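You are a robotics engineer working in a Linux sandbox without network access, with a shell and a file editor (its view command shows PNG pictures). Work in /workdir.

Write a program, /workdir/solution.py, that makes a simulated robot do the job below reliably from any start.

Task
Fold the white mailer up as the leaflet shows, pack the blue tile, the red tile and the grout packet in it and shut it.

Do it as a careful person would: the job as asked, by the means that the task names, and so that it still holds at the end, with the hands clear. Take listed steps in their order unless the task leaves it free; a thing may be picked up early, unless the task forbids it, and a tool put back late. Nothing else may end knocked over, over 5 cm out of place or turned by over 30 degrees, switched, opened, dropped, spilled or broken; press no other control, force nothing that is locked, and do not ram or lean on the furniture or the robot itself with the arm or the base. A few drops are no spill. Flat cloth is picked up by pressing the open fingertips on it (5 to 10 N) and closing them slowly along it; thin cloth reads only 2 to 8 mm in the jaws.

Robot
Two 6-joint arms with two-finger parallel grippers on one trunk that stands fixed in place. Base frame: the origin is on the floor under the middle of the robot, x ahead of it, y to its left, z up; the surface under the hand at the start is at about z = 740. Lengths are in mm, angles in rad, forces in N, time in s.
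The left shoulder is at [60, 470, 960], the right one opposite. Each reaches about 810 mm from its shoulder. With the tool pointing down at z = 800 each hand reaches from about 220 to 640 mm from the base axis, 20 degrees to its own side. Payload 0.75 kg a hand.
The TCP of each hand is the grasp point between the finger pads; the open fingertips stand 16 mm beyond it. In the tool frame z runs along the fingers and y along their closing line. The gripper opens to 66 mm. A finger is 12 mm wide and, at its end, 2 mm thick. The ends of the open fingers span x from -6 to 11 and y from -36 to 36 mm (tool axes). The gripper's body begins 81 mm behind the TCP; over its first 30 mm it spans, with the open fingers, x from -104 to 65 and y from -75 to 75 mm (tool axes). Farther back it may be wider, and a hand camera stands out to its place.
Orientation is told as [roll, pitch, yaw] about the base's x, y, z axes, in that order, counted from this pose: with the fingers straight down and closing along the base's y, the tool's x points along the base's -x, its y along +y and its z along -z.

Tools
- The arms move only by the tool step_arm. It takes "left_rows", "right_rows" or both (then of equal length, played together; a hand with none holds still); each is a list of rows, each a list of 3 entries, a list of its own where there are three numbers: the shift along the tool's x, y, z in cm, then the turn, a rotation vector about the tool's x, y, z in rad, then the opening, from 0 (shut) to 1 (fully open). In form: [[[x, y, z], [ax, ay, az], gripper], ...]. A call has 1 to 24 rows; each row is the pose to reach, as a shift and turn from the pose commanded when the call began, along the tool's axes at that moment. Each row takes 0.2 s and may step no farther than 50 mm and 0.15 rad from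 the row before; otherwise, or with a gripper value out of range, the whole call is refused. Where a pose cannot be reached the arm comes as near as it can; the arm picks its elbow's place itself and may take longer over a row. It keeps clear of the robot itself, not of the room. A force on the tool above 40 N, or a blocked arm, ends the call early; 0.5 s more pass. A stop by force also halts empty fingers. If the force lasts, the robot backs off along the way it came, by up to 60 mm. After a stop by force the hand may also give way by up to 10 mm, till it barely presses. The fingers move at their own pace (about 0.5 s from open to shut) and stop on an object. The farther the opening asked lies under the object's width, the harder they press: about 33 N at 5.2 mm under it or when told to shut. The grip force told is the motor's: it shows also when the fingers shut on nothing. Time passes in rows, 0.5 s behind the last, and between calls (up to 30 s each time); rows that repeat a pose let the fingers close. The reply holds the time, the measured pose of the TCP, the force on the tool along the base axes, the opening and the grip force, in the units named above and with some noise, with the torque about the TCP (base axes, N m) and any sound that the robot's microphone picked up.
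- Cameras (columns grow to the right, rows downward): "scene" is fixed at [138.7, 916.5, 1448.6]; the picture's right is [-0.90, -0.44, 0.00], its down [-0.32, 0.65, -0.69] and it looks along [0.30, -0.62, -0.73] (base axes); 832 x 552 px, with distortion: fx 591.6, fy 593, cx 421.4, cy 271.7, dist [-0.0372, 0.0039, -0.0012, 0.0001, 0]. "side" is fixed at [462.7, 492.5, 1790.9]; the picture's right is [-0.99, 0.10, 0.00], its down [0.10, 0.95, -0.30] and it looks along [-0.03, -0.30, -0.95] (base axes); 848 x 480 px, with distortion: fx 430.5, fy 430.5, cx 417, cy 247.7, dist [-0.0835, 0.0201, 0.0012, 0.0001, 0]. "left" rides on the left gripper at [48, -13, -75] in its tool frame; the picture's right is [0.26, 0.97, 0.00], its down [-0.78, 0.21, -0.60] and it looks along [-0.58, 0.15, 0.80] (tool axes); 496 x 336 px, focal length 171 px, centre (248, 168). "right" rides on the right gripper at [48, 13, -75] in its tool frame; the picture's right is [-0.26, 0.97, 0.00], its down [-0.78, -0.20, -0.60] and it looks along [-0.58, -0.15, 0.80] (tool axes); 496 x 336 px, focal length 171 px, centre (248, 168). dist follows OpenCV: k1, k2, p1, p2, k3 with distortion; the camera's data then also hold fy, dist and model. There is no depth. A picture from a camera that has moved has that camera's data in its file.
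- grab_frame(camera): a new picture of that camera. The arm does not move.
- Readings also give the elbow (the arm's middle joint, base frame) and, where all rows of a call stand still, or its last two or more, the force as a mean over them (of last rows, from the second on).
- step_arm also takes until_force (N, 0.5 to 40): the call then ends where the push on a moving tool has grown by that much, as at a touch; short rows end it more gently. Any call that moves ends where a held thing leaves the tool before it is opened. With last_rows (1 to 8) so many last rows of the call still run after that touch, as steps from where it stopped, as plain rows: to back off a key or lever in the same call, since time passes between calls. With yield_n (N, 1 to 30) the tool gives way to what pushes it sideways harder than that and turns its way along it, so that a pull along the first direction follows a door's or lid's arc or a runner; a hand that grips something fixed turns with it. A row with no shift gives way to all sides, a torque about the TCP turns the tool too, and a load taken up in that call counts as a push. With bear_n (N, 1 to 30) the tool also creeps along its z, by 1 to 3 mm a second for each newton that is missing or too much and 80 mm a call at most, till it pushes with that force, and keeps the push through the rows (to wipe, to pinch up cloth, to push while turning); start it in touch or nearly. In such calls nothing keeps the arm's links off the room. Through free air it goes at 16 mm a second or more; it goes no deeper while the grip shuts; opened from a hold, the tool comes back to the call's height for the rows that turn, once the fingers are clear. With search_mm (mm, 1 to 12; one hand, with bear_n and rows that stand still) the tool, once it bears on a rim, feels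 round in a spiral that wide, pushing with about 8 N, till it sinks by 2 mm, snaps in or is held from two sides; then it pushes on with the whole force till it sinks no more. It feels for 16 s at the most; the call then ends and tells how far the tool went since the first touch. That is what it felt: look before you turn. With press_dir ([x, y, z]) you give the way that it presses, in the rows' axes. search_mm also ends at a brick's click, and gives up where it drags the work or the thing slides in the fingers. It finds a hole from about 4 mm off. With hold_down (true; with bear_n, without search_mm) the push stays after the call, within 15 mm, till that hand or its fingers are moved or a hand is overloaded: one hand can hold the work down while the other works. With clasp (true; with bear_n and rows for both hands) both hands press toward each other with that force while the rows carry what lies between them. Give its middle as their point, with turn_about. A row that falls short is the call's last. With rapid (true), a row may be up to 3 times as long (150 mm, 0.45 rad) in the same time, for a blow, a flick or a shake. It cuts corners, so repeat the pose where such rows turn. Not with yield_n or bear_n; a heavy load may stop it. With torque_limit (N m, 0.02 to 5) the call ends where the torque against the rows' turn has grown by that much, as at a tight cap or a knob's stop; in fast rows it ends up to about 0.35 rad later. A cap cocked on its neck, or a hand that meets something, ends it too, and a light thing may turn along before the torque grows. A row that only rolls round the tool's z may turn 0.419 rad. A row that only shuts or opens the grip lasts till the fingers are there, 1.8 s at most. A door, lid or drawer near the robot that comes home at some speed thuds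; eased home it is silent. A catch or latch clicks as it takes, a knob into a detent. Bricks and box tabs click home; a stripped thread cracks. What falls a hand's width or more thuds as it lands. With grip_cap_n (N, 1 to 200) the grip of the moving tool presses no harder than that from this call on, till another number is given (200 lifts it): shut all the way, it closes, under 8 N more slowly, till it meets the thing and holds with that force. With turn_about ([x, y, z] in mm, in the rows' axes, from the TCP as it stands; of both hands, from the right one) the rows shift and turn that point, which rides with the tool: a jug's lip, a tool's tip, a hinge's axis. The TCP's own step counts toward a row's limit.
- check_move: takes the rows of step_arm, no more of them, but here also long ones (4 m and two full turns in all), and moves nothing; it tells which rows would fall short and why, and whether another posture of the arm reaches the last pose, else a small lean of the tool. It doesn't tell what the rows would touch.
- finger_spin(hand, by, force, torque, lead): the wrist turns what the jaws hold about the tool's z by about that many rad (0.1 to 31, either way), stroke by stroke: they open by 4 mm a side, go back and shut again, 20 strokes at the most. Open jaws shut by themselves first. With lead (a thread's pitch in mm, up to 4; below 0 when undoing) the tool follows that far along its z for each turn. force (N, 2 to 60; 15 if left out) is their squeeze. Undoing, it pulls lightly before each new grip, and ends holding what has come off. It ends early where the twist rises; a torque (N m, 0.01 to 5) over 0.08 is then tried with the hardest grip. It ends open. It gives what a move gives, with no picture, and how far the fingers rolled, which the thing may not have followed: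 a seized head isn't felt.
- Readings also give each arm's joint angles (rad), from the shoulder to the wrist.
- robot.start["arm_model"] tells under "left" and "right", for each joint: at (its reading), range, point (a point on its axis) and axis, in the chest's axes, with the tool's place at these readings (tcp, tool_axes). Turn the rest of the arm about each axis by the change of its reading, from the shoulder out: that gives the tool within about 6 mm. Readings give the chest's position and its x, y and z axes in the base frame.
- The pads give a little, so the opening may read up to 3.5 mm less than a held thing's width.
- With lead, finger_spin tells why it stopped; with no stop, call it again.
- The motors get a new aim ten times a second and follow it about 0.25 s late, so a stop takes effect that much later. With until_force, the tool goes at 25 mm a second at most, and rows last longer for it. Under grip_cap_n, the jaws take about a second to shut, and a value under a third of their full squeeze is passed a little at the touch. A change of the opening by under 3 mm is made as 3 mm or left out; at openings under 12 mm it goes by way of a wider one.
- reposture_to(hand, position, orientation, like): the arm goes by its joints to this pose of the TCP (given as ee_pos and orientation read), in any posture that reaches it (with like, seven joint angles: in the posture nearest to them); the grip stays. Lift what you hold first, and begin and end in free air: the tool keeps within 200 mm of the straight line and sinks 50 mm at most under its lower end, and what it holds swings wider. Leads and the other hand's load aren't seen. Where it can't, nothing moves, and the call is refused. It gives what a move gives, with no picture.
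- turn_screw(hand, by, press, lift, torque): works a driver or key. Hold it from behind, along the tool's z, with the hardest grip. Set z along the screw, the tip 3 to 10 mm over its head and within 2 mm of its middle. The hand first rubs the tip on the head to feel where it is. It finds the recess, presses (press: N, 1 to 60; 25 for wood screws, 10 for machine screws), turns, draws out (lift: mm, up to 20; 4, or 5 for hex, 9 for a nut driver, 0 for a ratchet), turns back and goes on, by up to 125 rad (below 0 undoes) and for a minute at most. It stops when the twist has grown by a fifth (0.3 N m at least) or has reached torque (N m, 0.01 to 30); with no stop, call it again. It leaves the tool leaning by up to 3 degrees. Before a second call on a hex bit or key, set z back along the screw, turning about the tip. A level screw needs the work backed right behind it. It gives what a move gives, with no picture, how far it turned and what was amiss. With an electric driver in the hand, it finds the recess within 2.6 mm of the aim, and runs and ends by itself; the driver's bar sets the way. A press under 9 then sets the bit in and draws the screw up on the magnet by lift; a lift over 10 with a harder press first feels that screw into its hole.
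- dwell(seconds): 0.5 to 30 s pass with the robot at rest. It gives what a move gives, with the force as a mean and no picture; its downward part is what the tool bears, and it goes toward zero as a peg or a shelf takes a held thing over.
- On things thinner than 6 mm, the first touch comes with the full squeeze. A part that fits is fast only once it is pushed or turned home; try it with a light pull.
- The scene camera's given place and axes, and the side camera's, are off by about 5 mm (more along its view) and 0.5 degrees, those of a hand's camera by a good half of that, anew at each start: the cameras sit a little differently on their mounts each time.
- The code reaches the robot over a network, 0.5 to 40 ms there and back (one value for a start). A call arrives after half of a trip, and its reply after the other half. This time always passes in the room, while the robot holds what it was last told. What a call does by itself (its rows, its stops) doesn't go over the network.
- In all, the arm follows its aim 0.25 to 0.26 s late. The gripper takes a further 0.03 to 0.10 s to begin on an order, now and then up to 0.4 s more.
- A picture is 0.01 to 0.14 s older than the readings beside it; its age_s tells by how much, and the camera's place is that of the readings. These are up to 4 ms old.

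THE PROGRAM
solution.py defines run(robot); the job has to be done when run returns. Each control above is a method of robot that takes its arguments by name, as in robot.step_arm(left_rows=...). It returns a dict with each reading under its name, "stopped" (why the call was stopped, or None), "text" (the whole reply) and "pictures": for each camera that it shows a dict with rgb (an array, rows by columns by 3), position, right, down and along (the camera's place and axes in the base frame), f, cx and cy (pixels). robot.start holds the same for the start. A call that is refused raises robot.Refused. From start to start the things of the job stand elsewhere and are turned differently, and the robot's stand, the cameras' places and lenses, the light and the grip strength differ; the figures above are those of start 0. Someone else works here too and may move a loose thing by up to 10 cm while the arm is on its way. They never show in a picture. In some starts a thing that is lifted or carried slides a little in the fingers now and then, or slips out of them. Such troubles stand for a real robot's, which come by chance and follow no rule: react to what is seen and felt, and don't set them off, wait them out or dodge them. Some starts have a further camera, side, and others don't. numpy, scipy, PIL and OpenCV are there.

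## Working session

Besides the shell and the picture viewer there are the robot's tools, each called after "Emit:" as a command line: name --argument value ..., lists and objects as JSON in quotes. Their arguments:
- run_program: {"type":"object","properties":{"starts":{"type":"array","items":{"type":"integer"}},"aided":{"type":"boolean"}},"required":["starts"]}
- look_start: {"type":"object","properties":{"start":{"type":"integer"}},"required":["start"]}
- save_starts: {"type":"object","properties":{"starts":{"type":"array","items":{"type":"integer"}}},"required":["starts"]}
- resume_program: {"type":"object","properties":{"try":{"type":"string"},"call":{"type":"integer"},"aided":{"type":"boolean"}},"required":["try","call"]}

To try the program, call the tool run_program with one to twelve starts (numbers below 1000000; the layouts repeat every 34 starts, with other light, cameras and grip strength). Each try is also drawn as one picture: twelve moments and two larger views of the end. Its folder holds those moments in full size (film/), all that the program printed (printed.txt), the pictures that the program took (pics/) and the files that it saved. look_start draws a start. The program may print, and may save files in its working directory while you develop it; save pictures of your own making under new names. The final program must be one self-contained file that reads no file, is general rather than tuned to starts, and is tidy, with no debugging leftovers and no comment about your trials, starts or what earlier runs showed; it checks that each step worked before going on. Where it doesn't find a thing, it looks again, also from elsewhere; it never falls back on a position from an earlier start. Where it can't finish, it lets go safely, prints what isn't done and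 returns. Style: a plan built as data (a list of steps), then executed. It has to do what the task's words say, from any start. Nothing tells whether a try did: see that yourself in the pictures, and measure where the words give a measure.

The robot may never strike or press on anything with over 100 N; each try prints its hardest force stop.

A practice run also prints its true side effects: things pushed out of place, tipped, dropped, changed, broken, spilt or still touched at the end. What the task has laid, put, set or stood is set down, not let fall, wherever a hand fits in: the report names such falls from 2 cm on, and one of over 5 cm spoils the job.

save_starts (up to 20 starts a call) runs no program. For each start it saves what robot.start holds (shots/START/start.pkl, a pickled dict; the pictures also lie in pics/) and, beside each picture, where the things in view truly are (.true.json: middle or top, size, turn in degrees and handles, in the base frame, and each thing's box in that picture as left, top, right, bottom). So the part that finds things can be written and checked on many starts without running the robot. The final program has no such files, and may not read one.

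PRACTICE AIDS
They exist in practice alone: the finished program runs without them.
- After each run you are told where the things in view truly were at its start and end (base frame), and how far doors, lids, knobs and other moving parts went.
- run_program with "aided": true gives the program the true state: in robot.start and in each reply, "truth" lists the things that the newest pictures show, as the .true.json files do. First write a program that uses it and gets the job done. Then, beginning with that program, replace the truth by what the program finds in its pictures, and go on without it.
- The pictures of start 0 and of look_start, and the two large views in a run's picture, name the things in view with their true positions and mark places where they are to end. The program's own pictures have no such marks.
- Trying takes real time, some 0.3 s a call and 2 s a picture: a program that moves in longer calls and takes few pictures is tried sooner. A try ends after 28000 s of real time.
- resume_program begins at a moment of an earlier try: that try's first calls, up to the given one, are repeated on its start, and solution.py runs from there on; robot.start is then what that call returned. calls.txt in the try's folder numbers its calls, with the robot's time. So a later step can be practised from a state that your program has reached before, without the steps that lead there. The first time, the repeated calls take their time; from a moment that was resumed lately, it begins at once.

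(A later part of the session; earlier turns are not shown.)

```bash
cd /workdir/dev; sed -n 1,430p core.py
```

```text
"""Folds a roll-end mailer from its flat blank, packs it and shuts it."""

import re
from contextlib import suppress
from itertools import product

import cv2
import numpy as np
from scipy.spatial.transform import Rotation

DEG = np.pi / 180
TABLE = 740.0

# ---------------------------------------------------------------- geometry


def turn(vector):
    return cv2.Rodrigues(np.array(vector, float))[0]


def turn_of(rotation):
    return Rotation.from_matrix(rotation).as_rotvec()


def about_y(angle):
    return turn([0, angle, 0])


def about_z(angle):
    return turn([0, 0, angle])


def pose(rotation=None, position=(0, 0, 0)):
    frame = np.eye(4)
    if rotation is not None:
        frame[:3, :3] = rotation
    frame[:3, 3] = position
    return frame


def inverse(frame):
    return pose(frame[:3, :3].T, -frame[:3, :3].T @ frame[:3, 3])


def place(frame, points):
    return np.asarray(points, float) @ frame[:3, :3].T + frame[:3, 3]


def nudge(twist, centre):
    """The motion that turns about a centre by twist[3:] and shifts it by twist[:3]."""
    rotation = turn(twist[3:])
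    return pose(rotation, np.add(twist[:3], centre) - rotation @ centre)


def unit(vectors):
    vectors = np.asarray(vectors, float)
    return vectors / np.maximum(np.linalg.norm(vectors, axis=-1, keepdims=True), 1e-9)


def dot(a, b):
    return (a * b).sum(-1)


def blend(a, b, share, point):
    """A pose between two others, with one point of the tool on a straight line."""
    rotation = a[:3, :3] @ turn(share * turn_of(a[:3, :3].T @ b[:3, :3]))
    return pose(rotation, (1 - share) * place(a, point) + share * place(b, point) - rotation @ point)


# -------------------------------------------------------------------- arms

DOWN = np.diag([-1.0, 1.0, -1.0])
TIP = np.array([3.0, 0.0, 16.0])
OPEN = 66.0
OTHER = {"left": "right", "right": "left"}
UPPER_ARM, ELBOW_SET, FOREARM, HAND = 305.85, 0.19595, 300.0, 199.74
LOWER = np.array([-3.054, -1.815, 0.035, -3.054, -1.832, -3.054])
UPPER = np.array([3.054, 1.221, 3.106, 3.054, 2.199, 3.054])
STIFFNESS = np.array([80.0, 265.0, 227.0, 78.0, 37.0, 10.4])
# Spread of an arm's errors: its foot, its joints' zeros, their give, the tool's seat.
ARM_SPREAD = np.r_[[4] * 3, [0.5 * DEG] * 3, np.array([0.7, 0.7, 1, 2.5, 2.5, 2.5]) * DEG,
                   [0.2] * 6, [0.7] * 3, [0.7 * DEG] * 3]
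# Cuts through a finger: z, least x, greatest x and the outer face's y.
FINGER = [(16, -1.8, 7.8, 2.3), (-10, -11.6, 13, 13.6), (-34, -20.6, 17.5, 23), (-44, -24.3, 24, 26),
          (-50, -25, 26, 27.2), (-56, -23.5, 24, 27.2), (-59, -19.6, 18.6, 27.2), (-81, -19.6, 18.6, 27.2)]
FINGER_EDGES = [((-2.92, 0.32, 12.95), (-24.67, 6.47, -45)), ((8.21, 3.44, 13.92), (13.04, 13.79, -10)),
                ((0.1, 0, 16), (5.9, 0, 16)), ((-19.48, 8, -61), (-19.48, 8, -72))]


# Boxes that hold the rest of the hand: centre and half size.
BODY = np.array([((-8, 0, -96), (32, 80, 17)), ((-8, 0, -160), (36, 42, 55)), ((-75, 0, -115), (40, 26, 30)),
                 ((42, 0, -84), (26, 28, 16))], float)
CUBE = np.array([(x, y, z) for x in (-1, 1) for y in (-1, 1) for z in (-1, 1)])
STAND_FRONT, STAND_TOP = 175.0, 840.0


def hand_boxes(opening):
    """Centres and half sizes of boxes that hold the hand and its finger on the +y side."""
    levels = np.array([16, 10, 2, -8, -20, -34, -50, -81])
    z, least, most, outer = np.array(FINGER[4::-1]).T
    low = np.c_[np.interp(levels[1:], z, least), np.full(7, opening / 2), levels[1:]]
    high = np.c_[np.interp(levels[1:], z, most), opening / 2 + np.interp(levels[1:], z, outer), levels[:-1]]
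    return np.r_[(low + high) / 2, BODY[:, 0]], np.r_[(high - low) / 2, BODY[:, 1]]


def finger_cuts(opening, side):
    return [np.array([(x, side * (opening / 2 + y), z) for x in (least, most)
                      for y in (0.106 * (16 - max(z, -60)), outer)]) for z, least, most, outer in FINGER]


class Arm:
    """Kinematics of one arm, and a model of how its soft joints fall short."""

    def __init__(self, name, start):
        self.name = name
        self.shoulder = np.round(start["chest position"]) + start["arm_model"][name]["point"][1]
        self.read(start)
        self.mount = inverse(self.forward(self.q)) @ camera_pose(start["pictures"][name])
        self.aim = self.q.copy()
        self.command = self.forward(self.q)
        self.heading = np.zeros(6)
        self.trim = np.zeros(6)
        self.opening = self.width

    def read(self, reply):
        rotation = Rotation.from_euler("xyz", reply[self.name + "_orientation"]).as_matrix() @ DOWN
        self.reading = [float(angle) for angle in reply[self.name + "_joint angles"]]
        joints = np.delete(self.reading, 2)
        joints[[0, 3, 5]] *= SIDES[self.name]
        self.q = self.solve(pose(rotation, reply[self.name + "_ee_pos"]), joints)
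        self.width = reply[self.name + "_gripper_width"]

    def links(self, q):
        """The tool's pose, and a point on and the direction of each joint's axis."""
        waist = about_z(q[0])
        elbow = self.shoulder + waist @ about_y(q[1] + ELBOW_SET)[:, 2] * UPPER_ARM
        forearm = waist @ about_y(q[1] + q[2])
        wrist = elbow + forearm[:, 2] * FOREARM
        rolled = forearm @ about_z(q[3])
        tool = rolled @ about_y(q[4]) @ about_z(q[5])
        return (pose(tool, wrist + tool[:, 2] * HAND),
                np.array([self.shoulder, self.shoulder, elbow, wrist, wrist, wrist]),
                np.array([waist[:, 2], waist[:, 1], waist[:, 1], forearm[:, 2], rolled[:, 1], tool[:, 2]]))

    def forward(self, q):
        return self.links(q)[0]

    def solve(self, tool, near):
        """Joint angles for a pose, with the wrist turned the way nearest to the given angles."""
        x, y, z = place(tool, [0, 0, -HAND]) - self.shoulder
        reach = np.clip(np.sqrt(x * x + y * y + z * z), 20, UPPER_ARM + FOREARM - 1e-3)
        lift = np.arccos((UPPER_ARM ** 2 + reach ** 2 - FOREARM ** 2) / (2 * UPPER_ARM * reach))
        bend = np.arccos((reach ** 2 - UPPER_ARM ** 2 - FOREARM ** 2) / (2 * UPPER_ARM * FOREARM))
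        arm = [np.arctan2(y, x), np.arctan2(np.hypot(x, y), z) - lift - ELBOW_SET, bend + ELBOW_SET]
        w = (about_z(arm[0]) @ about_y(arm[1] + arm[2])).T @ tool[:3, :3]
        options = [np.array(arm + [np.arctan2(s * w[1, 2], s * w[0, 2]), s * np.arccos(np.clip(w[2, 2], -1, 1)),
                                   np.arctan2(s * w[2, 1], -s * w[2, 0])]) for s in (1, -1)]
        return min(options, key=lambda q: np.abs(q - near).sum())

    def jacobian(self, q, point=TIP):
        tool, points, axes = self.links(q)
        return np.vstack([np.cross(axes, place(tool, point) - points).T, axes.T])

    def droop(self, q):
        """How far the arm's weight would turn each joint against its stiffness."""
        tool, points, axes = self.links(q)
        torque = np.zeros(6)
        for mass, centre, joints in ((0.79, 0.25 * points[1] + 0.75 * points[2], 2),
                                     (0.73, 0.38 * points[2] + 0.62 * points[3], 3),
                                     (0.71, place(tool, [-10, 0, -90]), 6)):
            lever = centre - points
            torque[:joints] += 9.81e-3 * mass * (axes[:, 1] * lever[:, 0] - axes[:, 0] * lever[:, 1])[:joints]
        return torque / STIFFNESS

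    def shortfall(self, q, heading):
        """Command minus reading, for joints that last moved the given ways."""
        droop = self.droop(q)
        friction = np.array([0.0008, 0.001 + 0.48 * abs(droop[1]), 0.0065, 0.0025, 0.0025, 0.002])
        return heading * friction - droop * [0, 0.75, 0.5, 0.68, 0.2, 0.6]

    def true_pose(self, q, errors):
        tool = self.forward(q + errors[6:12] + errors[12:18] * self.droop(q))
        return nudge(errors[:6], self.shoulder) @ tool @ nudge(errors[18:], TIP)

    def error_jacobian(self, q):
        """How each of the arm's errors shifts and turns the fingertips."""
        tool = self.forward(q)
        joints = self.jacobian(q)
        foot = np.eye(6)
        foot[:3, 3:] = np.cross(np.eye(3), place(tool, TIP) - self.shoulder).T
        return np.hstack([foot, joints, joints * self.droop(q), np.kron(np.eye(2), tool[:3, :3])])

    def joints_for(self, tool, errors, near):
        q = self.solve(inverse(nudge(errors[:6], self.shoulder)) @ tool @ inverse(nudge(errors[18:], TIP)), near)
        return q - errors[6:12] - errors[12:18] * self.droop(q)

    def follow(self, tool, errors, last):
        """The next joint angles of a move; a nearly straight wrist leans off rather than spin the forearm."""
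        q = self.joints_for(tool, errors, last)
        most = 40 * abs(np.sin(q[4])) ** 3
        if abs(q[3] - last[3]) > most:
            q = np.r_[last[:3], np.clip(q[3], last[3] - most, last[3] + most), last[4:]]
            weights = np.array([1, 1, 1, 10, 10, 10])
            for _ in range(4):
                here = self.true_pose(q, errors)
                miss = np.r_[place(tool, TIP) - place(here, TIP), turn_of(tool[:3, :3] @ here[:3, :3].T)]
                q += np.linalg.lstsq(self.jacobian(q) * np.outer(weights, [1, 1, 1, 0, 1, 1]), miss * weights, None)[0]
        return q


# ---------------------------------------------------------------- pictures


def camera_pose(picture):
    u, _, v = np.linalg.svd(np.c_[picture["right"], picture["down"], picture["along"]])
    return pose(u @ v, picture["position"])


def project(picture, camera, points):
    local = (np.asarray(points, float) - camera[:3, 3]) @ camera[:3, :3]
    depth = np.maximum(local[..., 2], 1e-3)
    x, y = local[..., 0] / depth, local[..., 1] / depth
    if "dist" in picture:
        k1, k2, p1, p2, k3 = picture["dist"]
        r = np.minimum(x * x + y * y, 2.5)
        x, y = x * k + 2 * p1 * x * y + p2 * (r + 2 * x * x), y * k + p1 * (r + 2 * y * y) + 2 * p2 * x * y
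    pixels = np.stack([picture["cx"] + picture["f"] * x, picture["cy"] + picture.get("fy", picture["f"]) * y], -1)
    return np.clip(pixels - 0.5, -2e4, 2e4)


def in_frame(picture, pixels, margin=3):
    size = np.array(picture["rgb"].shape[1::-1])
    return ((pixels > margin) & (pixels < size - 1 - margin)).all(-1)


def lookup(image, pixels):
    pixels = pixels.astype(np.float32)
    return cv2.remap(image, pixels[..., 0], pixels[..., 1], cv2.INTER_LINEAR, borderMode=cv2.BORDER_REPLICATE)


def hull_mask(picture, camera, solids, grow):
    """The pixels that a set of convex solids cover."""
    mask = np.zeros(picture["rgb"].shape[:2], np.uint8)
    for corners in solids:
        if ((corners - camera[:3, 3]) @ camera[:3, 2]).min() > 1:
            cv2.fillConvexPoly(mask, cv2.convexHull(project(picture, camera, corners).round().astype(np.int32)), 1)
    return cv2.dilate(mask, cv2.getStructuringElement(cv2.MORPH_ELLIPSE, (2 * grow + 1,) * 2)) > 0


FALLING, STEP, GROOVE = range(3)


def edge_strength(grey, pixels, normals, kinds, reach):
    """Offsets along each normal, and how much the picture there looks like that kind of edge."""
    offsets = np.arange(-reach - 2, reach + 2.01, 0.5)
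    along = normals[:, None, ::-1] * [-1.5, 1.5]
    across = pixels[:, None] + offsets[:, None] * normals[:, None]
    profile = sum(lookup(grey, across + k * along) for k in (-1, 0, 1)) / 600
    fall = profile[:, 2:-6] - profile[:, 6:-2]
    groove = np.minimum(profile[:, :-8], profile[:, 8:]) - profile[:, 4:-4]
    return offsets[4:-4], np.choose(kinds[:, None], [fall, np.abs(fall), groove])


def edge_candidates(grey, pixels, normals, kinds, reach):
    """For each point the offsets of the three likeliest edges, and their weights."""
    offsets, strength = edge_strength(grey, pixels, normals, kinds, reach)
    before, here, after = strength[:, :-2], strength[:, 1:-1], strength[:, 2:]
    peak = (here >= before) & (here > after)
    fine = 0.25 * (before - after) / np.minimum(before - 2 * here + after, -1e-6)
    least = np.where(kinds == FALLING, 0.05, 0.02)[:, None]
    weight = peak * np.clip((here - least) / (2.5 * least), 0, 1) * np.where(kinds == FALLING, 1, 0.6)[:, None]
    best = np.argsort(-weight - 1e-3 * here, 1)[:, :3]
    return np.take_along_axis(offsets[1:-1] + fine * peak, best, 1), np.take_along_axis(weight, best, 1)


def robust_step(jacobian, offsets, weights, information, pull, reach):
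    """One round of fitting to edge candidates under a Gaussian prior."""
    step = np.zeros(len(pull))
    rows = np.arange(len(offsets))
    for scale in np.geomspace(0.8 * reach, max(reach / 5, 0.8), 6):
        miss = offsets - (jacobian @ step)[:, None]
        fit = weights / (1 + (miss / scale) ** 2) ** 2
        best = fit.argmax(1)
        weight = fit[rows, best] / (1.5 * scale) ** 2
        normal = jacobian.T @ (jacobian * weight[:, None]) + information
        step = np.linalg.solve(normal, jacobian.T @ (weight * offsets[rows, best]) + pull)
    return step, normal, (np.abs(miss[rows, best]) < 1.3) & (weights[rows, best] > 0)


def seat_camera(mount, pictures, opening):
    """Where a hand's camera truly sits, from the fingers' edges in its pictures."""
    picture = pictures[0]
    grey = np.mean([p["rgb"].mean(2) for p in pictures], 0).astype(np.float32)
    ends = np.array([(np.add(edge, [0, opening / 2, 0]) * [1, side, 1]) for edge in FINGER_EDGES for side in (1, -1)])
    points = np.concatenate([np.linspace(a, b, 12) for a, b in ends])
    tangents = np.repeat(unit(ends[:, 1] - ends[:, 0]), 12, 0)
    information = np.diag(1 / np.r_[[4.0] * 3, [0.5 * DEG] * 3] ** 2)

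    def edges(camera):
        pixels = project(picture, camera, points)
        return pixels, unit(project(picture, camera, points + tangents) - pixels)[:, ::-1] * [1, -1]

    def refine(twist):
        for reach in (12, 8, 6, 4, 3, 2):
            camera = nudge(twist, mount[:3, 3]) @ mount
            pixels, normals = edges(camera)
            offsets, weights = edge_candidates(grey, pixels, normals, np.full(len(points), STEP), reach)
            slope = np.stack([dot(project(picture, camera, points + 0.1 * e) - pixels, normals) * 10
                              for e in np.eye(3)], 1)
            step, _, good = robust_step(-np.c_[slope, np.cross(points - camera[:3, 3], slope)], offsets,
                                        weights * in_frame(picture, pixels)[:, None], information,
                                        -information @ twist, reach)
            twist = twist + step
        strength = edge_strength(grey, pixels, normals, np.full(len(points), STEP), 0.5)[1].max(1)
        return (good * np.minimum(strength, 0.2)).sum(), twist

    guesses = [np.array([x, y, z, 0, 0, 0.0]) for x in (-3, 0, 3) for y in (-3, 0, 3) for z in (-3, 0, 3)]
    return nudge(max(map(refine, guesses), key=lambda fit: fit[0])[1], mount[:3, 3]) @ mount


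# ------------------------------------------------------------------ mailer
# The mailer's frame: u along the floor to the right, v towards the lid, w up from the table.

CARD = 1.6
HALF_LENGTH, HALF_WIDTH, HEIGHT = 95.75, 61.0, 68.0
EAR_HINGE, WING_HINGE, LID_LENGTH = 93.4, 87.5, 119.2
SIDES = {"right": 1, "left": -1}
ENDS = {"front": -1, "back": 1}


def cut_blank():
    """Each panel's parent, a point on its crease, the crease's direction and its outline."""
    def mirrored(outline, u, v=1):
        return [(u * a, v * b) for a, b in outline]

    def whole(half):
        return half + mirrored(half, -1)[::-1]

    panels = {
        "floor": (None, None, None, whole([(95.75, -61), (95.75, 61)])),
        "front": ("floor", (0, -61), (-1, 0), whole([(93.4, -61), (93.4, -129), (10.5, -129), (8.5, -122.8),
                                                     (3.5, -119)])),
        "back": ("floor", (0, 61), (1, 0), whole([(93.4, 61), (93.4, 129)])),
        "lid": ("back", (0, 129), (1, 0), whole([(87.5, 129), (87.5, 248.2)])),
        "tuck": ("lid", (0, 248.2), (1, 0), whole([(83.7, 248.2), (83.7, 289), (80.8, 300), (72.5, 308.8),
                                                   (61, 312)]))}
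    outer = [(95.75, -61.7), (163.8, -61.7), (163.8, 61.7), (95.75, 61.7)]
    rim = [(163.8, -59.3), (168.7, -59.2), (168.7, 59.2), (163.8, 59.3)]
    inner = [(168.7, -59.2), (235, -55.8), (235, -44.5), (236.6, -43), (236.6, -22), (235, -20.5)]
    inner += mirrored(inner, 1, -1)[::-1]
    wing = [(87.5, 131.5), (96, 131.8), (107, 135.5), (116, 141.5), (126, 150.5), (138, 166.5), (147.6, 182),
            (147.6, 223), (87.5, 244.3)]
    ear = [(93.4, 63), (147, 63.3), (150.6, 68), (150.6, 111.7), (125, 125.3), (93.4, 127.5)]
    for side, s in SIDES.items():
        for name, parent, outline in (("outer", "floor", outer), ("rim", side + " outer", rim),
                                      ("inner", side + " rim", inner), ("wing", "lid", wing),
                                      ("front ear", "front", mirrored(ear, 1, -1)), ("back ear", "back", ear)):
            panels[f"{side} {name}"] = (parent, (s * outline[0][0], 0), (0, -s), mirrored(outline, s))
    return panels


PANELS = cut_blank()
NAMES = list(PANELS)
CREASES = NAMES[1:]


def lineage(name):
    return [] if name == "floor" else [name] + lineage(PANELS[name][0])


CARRIED_BY = np.array([[crease in lineage(name) for crease in CREASES] for name in NAMES])


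def draw_blank():
    chart = np.zeros((1000, 1000), np.uint8)
    for index, name in enumerate(NAMES):
        cv2.fillPoly(chart, [np.round(np.add(PANELS[name][3], [250, 150]) * 32).astype(np.int32)], index + 1, shift=4)
    return chart.astype(np.int8) - 1


CHART = draw_blank()


def panel_at(points):
    """Which panel lies at these points of the flat blank (-1 for none)."""
    cells = np.clip(np.round((points + [250, 150]) * 2), 0, 999).astype(int)
    return CHART[cells[..., 1], cells[..., 0]]


CUT, FOLD, SLOT, SLOT_END = range(4)


def mark_blank():
    """Points along the blank's edges: their panel, place, tangent, outward direction and sort."""
    marks = []
    for index, name in enumerate(NAMES):
        outline = np.array(PANELS[name][3], float)
        sense = np.sign(cv2.contourArea(outline.astype(np.float32), True))
        for a, b in zip(outline, np.roll(outline, -1, 0)):
            count = int(np.linalg.norm(b - a) / 4.95)
            tangent = unit(b - a)
            outward = sense * tangent[::-1] * [1, -1]
            for k in range(count):
                point = a + (k + 0.5) / count * (b - a)
                beyond = panel_at(point + 2.2 * outward)
                neighbour = NAMES[beyond] if beyond >= 0 else ""
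                if not neighbour or PANELS[neighbour][0] != name:
                    marks.append((index, *point, 0, *tangent, 0, *outward, 0,
                                  FOLD if neighbour == PANELS[name][0] else CUT))
    for u in (-91.2, 91.2):
        for s in (-1, 1):
            marks += [(0, u, s * v, 0, 0, 1, 0, 1, 0, 0, SLOT) for v in (23, 28, 33, 38, 42)]
            marks += [(0, u, s * v, 0, 1, 0, 0, 0, s * k, 0, SLOT_END) for v, k in ((19.7, 1), (45, -1))]
    marks = np.array(marks)
    return marks[:, 0].astype(int), marks[:, 1:4], marks[:, 4:7], marks[:, 7:10], marks[:, 10].astype(int)


MARK_PANEL, MARK_POINT, MARK_TANGENT, MARK_OUTWARD, MARK_SORT = mark_blank()


def unfold(base, angles):
    """Each panel's frame (which carries the flat blank's coordinates) for crease angles in degrees."""
    frames = {"floor": base @ pose(None, [0, 0, CARD / 2])}
    for name in CREASES:
        parent, pivot, axis, _ = PANELS[name]
        angle = angles.get(name, 0) * DEG
        frames[name] = frames[parent] @ nudge([0, 0, 0, axis[0] * angle, axis[1] * angle, 0], [*pivot, 0])
    return frames
```

```bash
cd /workdir/dev; sed -n 430,900p core.py
```

```text
def dot_blank():
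    """Points spread over the flat blank, and their panels."""
    grid = np.mgrid[-240:241:15, -135:316:15].reshape(2, -1).T
    grid = grid[panel_at(grid) >= 0]
    return np.r_[MARK_POINT[::2, :2], grid], np.r_[MARK_PANEL[::2], panel_at(grid)]


DOT_POINT, DOT_PANEL = dot_blank()


def card_cloud(panels, without=()):
    """Points spread over the mailer, but for some of its panels."""
    keep = np.array([name not in without for name in NAMES])[DOT_PANEL]
    frames = np.array([panels[name] for name in NAMES])[DOT_PANEL[keep]]
    return np.einsum("nij,nj->ni", frames[:, :3, :2], DOT_POINT[keep]) + frames[:, :3, 3]


def cast(frames, eye, targets):
    """Where the rays from the eye meet each panel, as a share of the way to their targets."""
    origin = np.einsum("pji,pj->pi", frames[:, :3, :3], eye - frames[:, :3, 3])[:, None]
    rays = (targets - eye) @ frames[:, :3, :3]
    share = -origin[..., 2] / np.where(np.abs(rays[..., 2]) < 1e-9, 1e-9, rays[..., 2])
    hit = panel_at(origin[..., :2] + share[..., None] * rays[..., :2]) == np.arange(len(frames))[:, None]
    return np.where(hit & (share > 0), share, np.inf)


def visible_marks(view, camera, panels):
    """The marks that a view shows: index, place, pixel, normal in the picture, kind of edge and weight."""
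    picture, eye = view.picture, camera[:3, 3]
    frames = np.array([panels[name] for name in NAMES])
    axes = frames[MARK_PANEL, :3, :3]
    points, tangents, outward = (np.einsum("nij,nj->ni", axes, v) for v in (MARK_POINT, MARK_TANGENT, MARK_OUTWARD))
    points = points + frames[MARK_PANEL, :3, 3]
    distance = np.linalg.norm(points - eye, axis=1)
    rays = (points - eye) / distance[:, None]
    points -= CARD / 2 * axes[:, :, 2] * np.sign(dot(axes[:, :, 2], rays))[:, None]
    aside = np.cross(tangents, rays)
    pixels = project(picture, camera, points)
    index = np.nonzero((rays @ camera[:3, 2] > 0.35) & in_frame(picture, pixels) & (dot(aside, aside) > 0.06))[0]
    index = index[~view.hidden[pixels[index, 1].round().astype(int), pixels[index, 0].round().astype(int)]]
    points, pixels, distance, sort = points[index], pixels[index], distance[index], MARK_SORT[index]
    aside = unit(aside[index]) * np.where(dot(aside, outward)[index] < 0, -1, 1)[:, None]
    keep = np.ones(len(index), bool)
    for k in (-1, 0, 1):
        shares = cast(frames, eye, points + k * aside * np.maximum(2.5 * distance / picture["f"], 2.5)[:, None])
        shares[MARK_PANEL[index], np.arange(len(index))] = np.inf
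        behind = (shares.min(0) - 1) * distance
        keep &= behind > (-9 if k else -2.5)
    backdrop = np.abs(dot(frames[shares.argmin(0), :3, 2], axes[index, :, 2]))
    flatness = np.array([0] + [panels[name][:3, 2] @ panels[PANELS[name][0]][:3, 2] for name in CREASES])
    on_card = (sort == CUT) & np.isfinite(behind)
    keep &= ~(on_card & (behind < 12) & (backdrop > 0.9)) & ~((sort == FOLD) & (flatness[MARK_PANEL[index]] > 0.85))
    kinds = np.where(sort == SLOT, GROOVE, np.where(on_card | (sort == FOLD), STEP, FALLING))
    along = project(picture, camera, points + tangents[index]) - pixels
    normals = unit(along)[:, ::-1] * [1, -1]
    normals *= np.sign(dot(project(picture, camera, points + aside) - pixels, normals))[:, None]
    weights = np.minimum(1.25 * np.linalg.norm(along, axis=1), 1)
    return tuple(a[keep] for a in (index, points, pixels, normals, kinds, weights))


class View:
    """A picture, with the joint angles of the arm that took it and what the robot hides in it."""

    def __init__(self, name, picture, q, hidden):
        self.name, self.picture, self.q, self.hidden = name, picture, q, hidden
        self.grey = cv2.GaussianBlur(picture["rgb"][:, :, 1:].mean(2).astype(np.float32), (0, 0), 0.6)


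class Belief:
    """A Gaussian estimate of the mailer's place and creases, and of the arms' and cameras' errors."""

    PARTS = {"left": slice(22, 46), "right": slice(46, 70), "scene": slice(70, 76), "side": slice(76, 82)}

    def __init__(self, arms):
        self.arms = arms
        self.mean = np.zeros(82)
        self.mean[2] = TABLE
        fixed_camera = np.r_[[6] * 3, [0.6 * DEG] * 3]
        self.cov = np.diag(np.r_[[0.02] * 3, [1e-4] * 19, ARM_SPREAD, ARM_SPREAD, fixed_camera, fixed_camera] ** 2)
        self.seen = self.matched = np.zeros(len(NAMES))

    def base(self, mean=None):
        x = self.mean if mean is None else mean
        return pose(turn([x[3], x[4], 0]) @ about_z(x[5]), x[:3])

    def angles(self, mean=None):
        return dict(zip(CREASES, (self.mean if mean is None else mean)[6:22] / DEG))

    def panels(self, mean=None):
        return unfold(self.base(mean), self.angles(mean))

    def errors(self, hand):
        return self.mean[self.PARTS[hand]]

    def reset(self, index, value, spread):
        if value is not None:
            self.mean[index] = value
        self.cov[index, :] = self.cov[:, index] = 0
        self.cov[index, index] = spread ** 2

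    def expect(self, crease, angle=None, spread=5.0):
        self.reset(6 + CREASES.index(crease), None if angle is None else angle * DEG, spread * DEG)

    def spread(self, crease):
        return np.sqrt(np.diag(self.cov)[6 + CREASES.index(crease)]) / DEG

    def shake(self, shift, degrees):
        """Allows for the mailer having slid over the table."""
        self.cov[[0, 1, 5], [0, 1, 5]] += np.array([shift, shift, degrees * DEG]) ** 2

    def camera(self, view, mean=None, wobble=np.zeros(6)):
        """A view's true camera pose, and the point that its errors turn about."""
        errors = (self.mean if mean is None else mean)[self.PARTS[view.name]]
        if view.q is None:
            centre = view.picture["position"]
            return nudge(errors + wobble, centre) @ camera_pose(view.picture), centre
        arm = self.arms[view.name]
        tool = arm.true_pose(view.q, errors)
        return nudge(wobble, place(tool, TIP)) @ tool @ arm.mount, place(tool, TIP)

    def fit(self, views, reaches=(10, 7, 5, 3.5, 2.5, 2.5), learn=False, guess=None, wobble=1.0):
        """Updates the estimate from the mailer's edges in some views; with learn, the errors too."""
        free = np.r_[np.arange(82 if learn else 22), 82 + np.arange(6 * len(views))]
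        prior = np.r_[self.mean, np.zeros(6 * len(views))]
        cov = np.diag(np.r_[np.zeros(82), np.tile([0.4] * 3 + [0.15 * DEG] * 3, len(views)) * wobble] ** 2)
        cov[:82, :82] = self.cov
        information = np.linalg.inv(cov[np.ix_(free, free)])
        x = prior.copy()
        if guess is not None:
            x[:len(guess)] = guess
        for reach in reaches:
            panels = self.panels(x)
            pivots = np.array([place(panels[name], [*PANELS[name][1], 0]) for name in CREASES])
            axes = np.array([panels[name][:3, :2] @ PANELS[name][2] for name in CREASES])
            found = []
            for k, view in enumerate(views):
                own = slice(82 + 6 * k, 88 + 6 * k)
                camera, centre = self.camera(view, x, x[own])
                index, points, pixels, normals, kinds, density = visible_marks(view, camera, panels)
                if not len(index):
                    continue
                offsets, weights = edge_candidates(view.grey, pixels, normals, kinds, reach)
                slope = np.stack([dot(project(view.picture, camera, points + 0.1 * e) - pixels, normals) * 10
                                  for e in np.eye(3)], 1)
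                jacobian = np.zeros((len(index), len(x)))
                jacobian[:, :6] = np.c_[slope, np.cross(points - x[:3], slope)]
                jacobian[:, 6:22] = (np.cross(points, slope) @ axes.T - slope @ np.cross(axes, pivots).T) \
                    * CARRIED_BY[MARK_PANEL[index]]
                jacobian[:, own] = -np.c_[slope, np.cross(points - centre, slope)]
                jacobian[:, self.PARTS[view.name]] = jacobian[:, own] @ (
                    np.eye(6) if view.q is None else self.arms[view.name].error_jacobian(view.q))
                found.append((jacobian[:, free], offsets, weights * density[:, None], MARK_PANEL[index]))
            if not found:
                self.seen = self.matched = np.zeros(len(NAMES))
                return 0.0
            jacobian, offsets, weights, owners = map(np.concatenate, zip(*found))
            step, normal, good = robust_step(jacobian, offsets, weights, information,
                                             information @ (prior - x)[free], reach)
            x[free] += step
        count = 82 if learn else 22
        self.mean, self.wobble = x[:82], x[82:].reshape(-1, 6)
        self.cov[:count, :] = self.cov[:, :count] = 0
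        self.cov[:count, :count] = np.linalg.inv(normal)[:count, :count]
        self.seen = np.bincount(owners, minlength=len(NAMES))
        self.matched = np.bincount(owners[good], minlength=len(NAMES))
        return good.mean()


# ------------------------------------------------------------------- robot


class Failure(Exception):
    """A step could not be done."""


class Slip(Failure):
    """What a hand held has left its fingers."""


class Rig:
    """The robot, moved by where its fingertips truly are."""

    def __init__(self, robot):
        self.robot = robot
        self.arms = {name: Arm(name, robot.start) for name in ("left", "right")}
        self.fixed = [name for name in ("scene", "side") if name in robot.start["pictures"]]
        self.belief = Belief(self.arms)

    def read(self, reply):
        for arm in self.arms.values():
            arm.read(reply)

    def tool(self, hand):
        return self.arms[hand].true_pose(self.arms[hand].q, self.belief.errors(hand))

    def aimed(self, hand):
        return self.arms[hand].true_pose(self.arms[hand].aim, self.belief.errors(hand))

    def anchor(self, hand, command=None):
        """Commands an absolute pose (else one just above the present), so that the command is known exactly."""
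        arm = self.arms[hand]
        if command is None:
            command = pose(None, [0, 0, 6]) @ arm.forward(arm.q)
            arm.aim = arm.solve(command, arm.q)
        arm.command = command
        self.read(self.robot.reposture_to(
            hand=hand, position=command[:3, 3].tolist(), like=arm.reading,
            orientation=Rotation.from_matrix(command[:3, :3] @ DOWN).as_euler("xyz").tolist()))

    def solids(self, hand):
        """Convex solids that hold the hand and its arm."""
        arm, tool = self.arms[hand], self.tool(hand)
        parts = []
        for side in (1, -1):
            cuts = finger_cuts(arm.width, side)
            parts += [place(tool, np.r_[a, b]) for a, b in zip(cuts, cuts[1:])]
        body = [place(tool, CUBE * half + centre) for centre, half in BODY]
        joints = arm.links(arm.q)[1]
        return parts, body + [np.r_[CUBE * 38 + a, CUBE * 38 + b] for a, b in zip(joints[1:3], joints[2:4])]

    def cloud(self, hand):
        """Points spread over a hand and its arm."""
        fingers, body = self.solids(hand)
        shares = np.linspace(0, 1, 5)[:, None, None, None]
        return np.unique(np.concatenate(fingers + [(shares * c + (1 - shares) * c[:, None]).reshape(-1, 3)
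                                                   for c in body]).round(), axis=0)

    def gap(self, hand, q, opening, points):
        """The least distance of an arm from some points, from the table and from the robot's stand."""
        if (q < LOWER).any() or (q > UPPER).any():
            return -np.inf
        arm = self.arms[hand]
        tool = arm.true_pose(q, self.belief.errors(hand))
        centres, halves = hand_boxes(opening)
        corners = centres[:, None] + CUBE * halves[:, None]
        corners = place(tool, np.concatenate([corners, corners * [1, -1, 1]], 1))
        elbow, wrist = arm.links(q)[1][2:4]
        hull = np.r_[corners.reshape(-1, 3), np.linspace(elbow, wrist, 9) - [30, 0, 30]]
        gaps = [corners[-len(BODY):, :, 2].min() + 8 - TABLE, corners[..., 2].min() + 20 - TABLE,
                np.maximum(hull[:, 0] - STAND_FRONT, hull[:, 2] - STAND_TOP).min()]
        share = np.clip((points - elbow) @ (wrist - elbow) / FOREARM ** 2, 0, 1)[:, None]
        gaps.append(np.linalg.norm(points - elbow - share * (wrist - elbow), axis=1).min(initial=np.inf) - 40)
        local = place(inverse(tool), points)
        local[:, 1] = np.abs(local[:, 1])
        local = local[(np.abs(local - [-25, 0, -100]) < [150, 140, 175]).all(1)]
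        outside = np.abs(local[:, None] - centres) - halves
        gaps.append((np.linalg.norm(np.maximum(outside, 0), axis=2) + np.minimum(outside.max(2), 0)).min(initial=60))
        return min(gaps)

    def view(self, name):
        picture = self.robot.grab_frame(camera=name)["pictures"][name]
        view = View(name, picture, self.arms[name].q.copy() if name in self.arms else None, None)
        solids = []
        for hand in self.arms:
            fingers, body = self.solids(hand)
            solids += fingers if hand == name else fingers + body
        view.hidden = hull_mask(picture, self.belief.camera(view)[0], solids, 5)
        return view

    def line(self, hand, targets, speed=30.0, point=TIP):
        """Rows of joint angles and opening that lead straight through (pose, opening) targets."""
        arm, errors = self.arms[hand], self.belief.errors(hand)
        rows, start, q, opening = [], self.aimed(hand), arm.aim, arm.opening
        for target, wanted in targets:
            opening = opening if wanted is None else wanted
            count = max(np.linalg.norm(place(target, point) - place(start, point)) / speed,
                        np.linalg.norm(turn_of(start[:3, :3].T @ target[:3, :3])) / min(0.13, speed / 60), 0.5)
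            for share in np.linspace(0, 1, int(np.ceil(count)) + 1)[1:]:
                q = arm.follow(blend(start, target, share, point), errors, q)
                rows.append((q, opening))
            start = target
        return rows

    def play(self, plans, push=None, carrying=False, **options):
        """Runs rows of joint angles, commanding past them by what the joints will fall short."""
        length = max(map(len, plans.values()))
        self.heard = ""
        commands = {hand: [] for hand in plans}
        last = {hand: self.arms[hand].solve(self.arms[hand].command, self.arms[hand].aim) for hand in plans}
        for k in range(length):
            goals, pieces = {}, 1
            for hand, rows in plans.items():
                arm = self.arms[hand]
                q, arm.opening = rows[min(k, len(rows) - 1)]
                if (q < LOWER).any() or (q > UPPER).any():
                    raise Failure(f"the {hand} arm cannot reach that far")
                arm.heading = np.clip(arm.heading + (q - arm.aim) / 0.001, -1, 1)
                arm.trim *= np.exp(-np.abs(q - arm.aim) / 0.1)
                arm.aim = q
                goals[hand] = q + arm.shortfall(q, arm.heading) + arm.trim
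                if push and hand in push:
                    goals[hand] = goals[hand] + 1e-3 * np.asarray(push[hand]) @ arm.jacobian(q)[:3] / STIFFNESS
                step = inverse(arm.forward(last[hand])) @ arm.forward(goals[hand])
                pieces = max(pieces, np.linalg.norm(step[:3, 3]) / 45, np.linalg.norm(turn_of(step[:3, :3])) / 0.14,
                             np.abs(goals[hand] - last[hand]).max() / 0.2)
            for hand, goal in goals.items():
                arm = self.arms[hand]
                commands[hand] += [(arm.forward(q), arm.opening)
                                   for q in np.linspace(last[hand], goal, int(np.ceil(pieces)) + 1)[1:]]
            last = goals
        while any(commands.values()):
            self.send(commands, carrying, options)
        for arm in map(self.arms.get, plans):
            arm.aim = arm.solve(arm.forward(arm.aim), arm.q)

    def send(self, commands, carrying, options):
        """Makes one call of the commands that are left, and strikes off those that were done."""
        rows, done = {}, 24
        for hand, queue in commands.items():
            arm = self.arms[hand]
            steps = [(inverse(arm.command) @ command, opening) for command, opening in queue[:done]]
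            rows[hand + "_rows"] = [[(step[:3, 3] / 10).tolist(), turn_of(step[:3, :3]).tolist(),
                                     float(np.clip(opening / OPEN, 0, 1))] for step, opening in steps]
        reply = self.robot.step_arm(**rows, **options)
        self.read(reply)
        self.heard += reply["text"]
        reason = reply["stopped"] or ("out of reach" if "out of reach" in reply["text"] else "")
        slipped = re.search(r"row (\d+).*left the tool", reason)
        done = int(slipped[1]) if slipped else done
        for hand, queue in commands.items():
            self.arms[hand].command = queue[:done][-1][0]
            del queue[:done - bool(slipped)]
        if reason:
            harmless = slipped and not carrying
            for hand in sorted(self.arms, key=commands.__contains__):
                self.anchor(hand, self.arms[hand].command if harmless or hand not in commands else None)
            if not harmless:
                raise (Slip if slipped else Failure)(reason)

    def move(self, hand, targets, opening=None, speed=30.0, point=TIP, rest=0, push=None, **options):
        if isinstance(targets, np.ndarray):
            targets = [targets]
        rows = self.line(hand, [t if isinstance(t, tuple) else (t, opening) for t in targets], speed, point)
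        self.play({hand: rows + rows[-1:] * rest}, None if push is None else {hand: push}, **options)

    def postures(self, hand, path):
        """Rows of joint angles along some poses, for each way of turning the wrist that gets through."""
        arm, errors = self.arms[hand], self.belief.errors(hand)
        poses, stops = path[:1], [0]
        for a, b in zip(path, path[1:]):
            count = int(max(np.linalg.norm(turn_of(a[:3, :3].T @ b[:3, :3])) / 0.12,
                            np.linalg.norm(a[:3, 3] - b[:3, 3]) / 15)) + 1
            poses = poses + [blend(a, b, share, TIP) for share in np.linspace(0, 1, count + 1)[1:]]
            stops.append(len(poses) - 1)
        first = arm.solve(poses[0], arm.aim)
        for q in sorted((first, first * [1, 1, 1, 1, -1, 1] - np.pi * np.sign(first) * [0, 0, 0, 1, 0, 1]),
                        key=lambda q: abs(q[3]) > 2.1):
            q = arm.joints_for(poses[0], errors, q)
            rows = np.array([q := arm.follow(target, errors, q) for target in poses])
            if ((rows > LOWER + 0.04) & (rows < UPPER - 0.04)).all() and (rows[:, 2] > ELBOW_SET + 0.15).all() \
                    and (np.abs(np.diff(rows, axis=0)) < 0.8).all() and abs(rows[0, 4]) > 0.1:
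                yield rows[stops]

    def routes(self, hand, target, goal):
        """Ways to a pose as rows of joint angles, from the most direct to the highest."""
        arm, errors = self.arms[hand], self.belief.errors(hand)

        def rise(frame, q, height, back):
            rows = [q]
            for lift in np.arange(20, height - place(frame, TIP)[2] + 20, 20):
                raised = pose(None, [*(-back * min(lift, 100) * frame[:2, 2]), lift]) @ frame
                wrist = place(raised, [0, 0, -HAND]) - arm.shoulder
                spare = np.sqrt(max(UPPER_ARM + FOREARM - 15, 0) ** 2 - wrist[2] ** 2) - np.hypot(*wrist[:2])
                raised[:2, 3] += unit(wrist[:2]) * min(spare, 0)
                rows.append(arm.follow(raised, errors, rows[-1]))
            return rows

        for height, back in product(TABLE + np.array([0, 80, 130, 180, 230, 290, 350]), (0, 1.5)):
            up, down = rise(self.aimed(hand), arm.aim, height, back), rise(target, goal, height, back)[::-1]
            count = int(np.abs((down[0] - up[-1]) * [1.6, 1.6, 1.3, 1, 1, 1]).max() / 0.1) + 1
            yield up[1:] + list(np.linspace(up[-1], down[0], count + 1)[1:]) + down[1:]

    def travel(self, hand, target, opening=None, points=np.zeros((0, 3)), rest=0, then=()):
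        """Takes a hand to a pose, clear of some points and of the other arm, and ready for further poses."""
        arm = self.arms[hand]
        opening = arm.opening if opening is None else opening
        points = np.r_[points, self.cloud(OTHER[hand])]
        posture = next(self.postures(hand, [target, *then]), None)
        if posture is None:
            raise Failure(f"the {hand} arm cannot reach that far")
        ends = [(q, self.gap(hand, q, opening, points)) for q in (arm.aim, posture[0])]
        if ends[1][1] < 0:
            raise Failure(f"the {hand} hand has no room there")
        for rows in self.routes(hand, target, posture[0]):
            if all(self.gap(hand, q, opening, points) >= min([18] + [gap - 2 + 20 * np.abs(q - end).max()
                                                                     for end, gap in ends]) for q in rows):
                return self.play({hand: [(q, opening) for q in rows + rows[-1:] * rest]})
        raise Failure(f"the {hand} hand finds no clear way")

    def grip(self, hand, opening, **options):
        self.play({hand: [(self.arms[hand].aim, opening)]}, **options)

    def miss(self, hand, point=TIP):
        return place(self.aimed(hand), point) - place(self.tool(hand), point)

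    def settle(self, hand, tolerance=0.8, tries=3):
        """Trims the command, in free air, until the fingertips are where they were aimed."""
        arm = self.arms[hand]
        for _ in range(tries):
            if np.linalg.norm(self.miss(hand)) < tolerance:
                return
            error = arm.aim - arm.q
            arm.heading = np.where(np.abs(error) > 0.0015, np.sign(error), arm.heading)
            arm.trim += 0.8 * error
            self.grip(hand, arm.opening)


def hand_pose(base, position, pointing, closing, point=TIP):
    """The tool's pose from where a point of it lies, where it points and its y axis, all in a frame."""
    z = unit(pointing)
    y = unit(closing - z * np.dot(closing, z))
    rotation = np.c_[np.cross(y, z), y, z]
    return base @ pose(rotation, position - rotation @ point)
```

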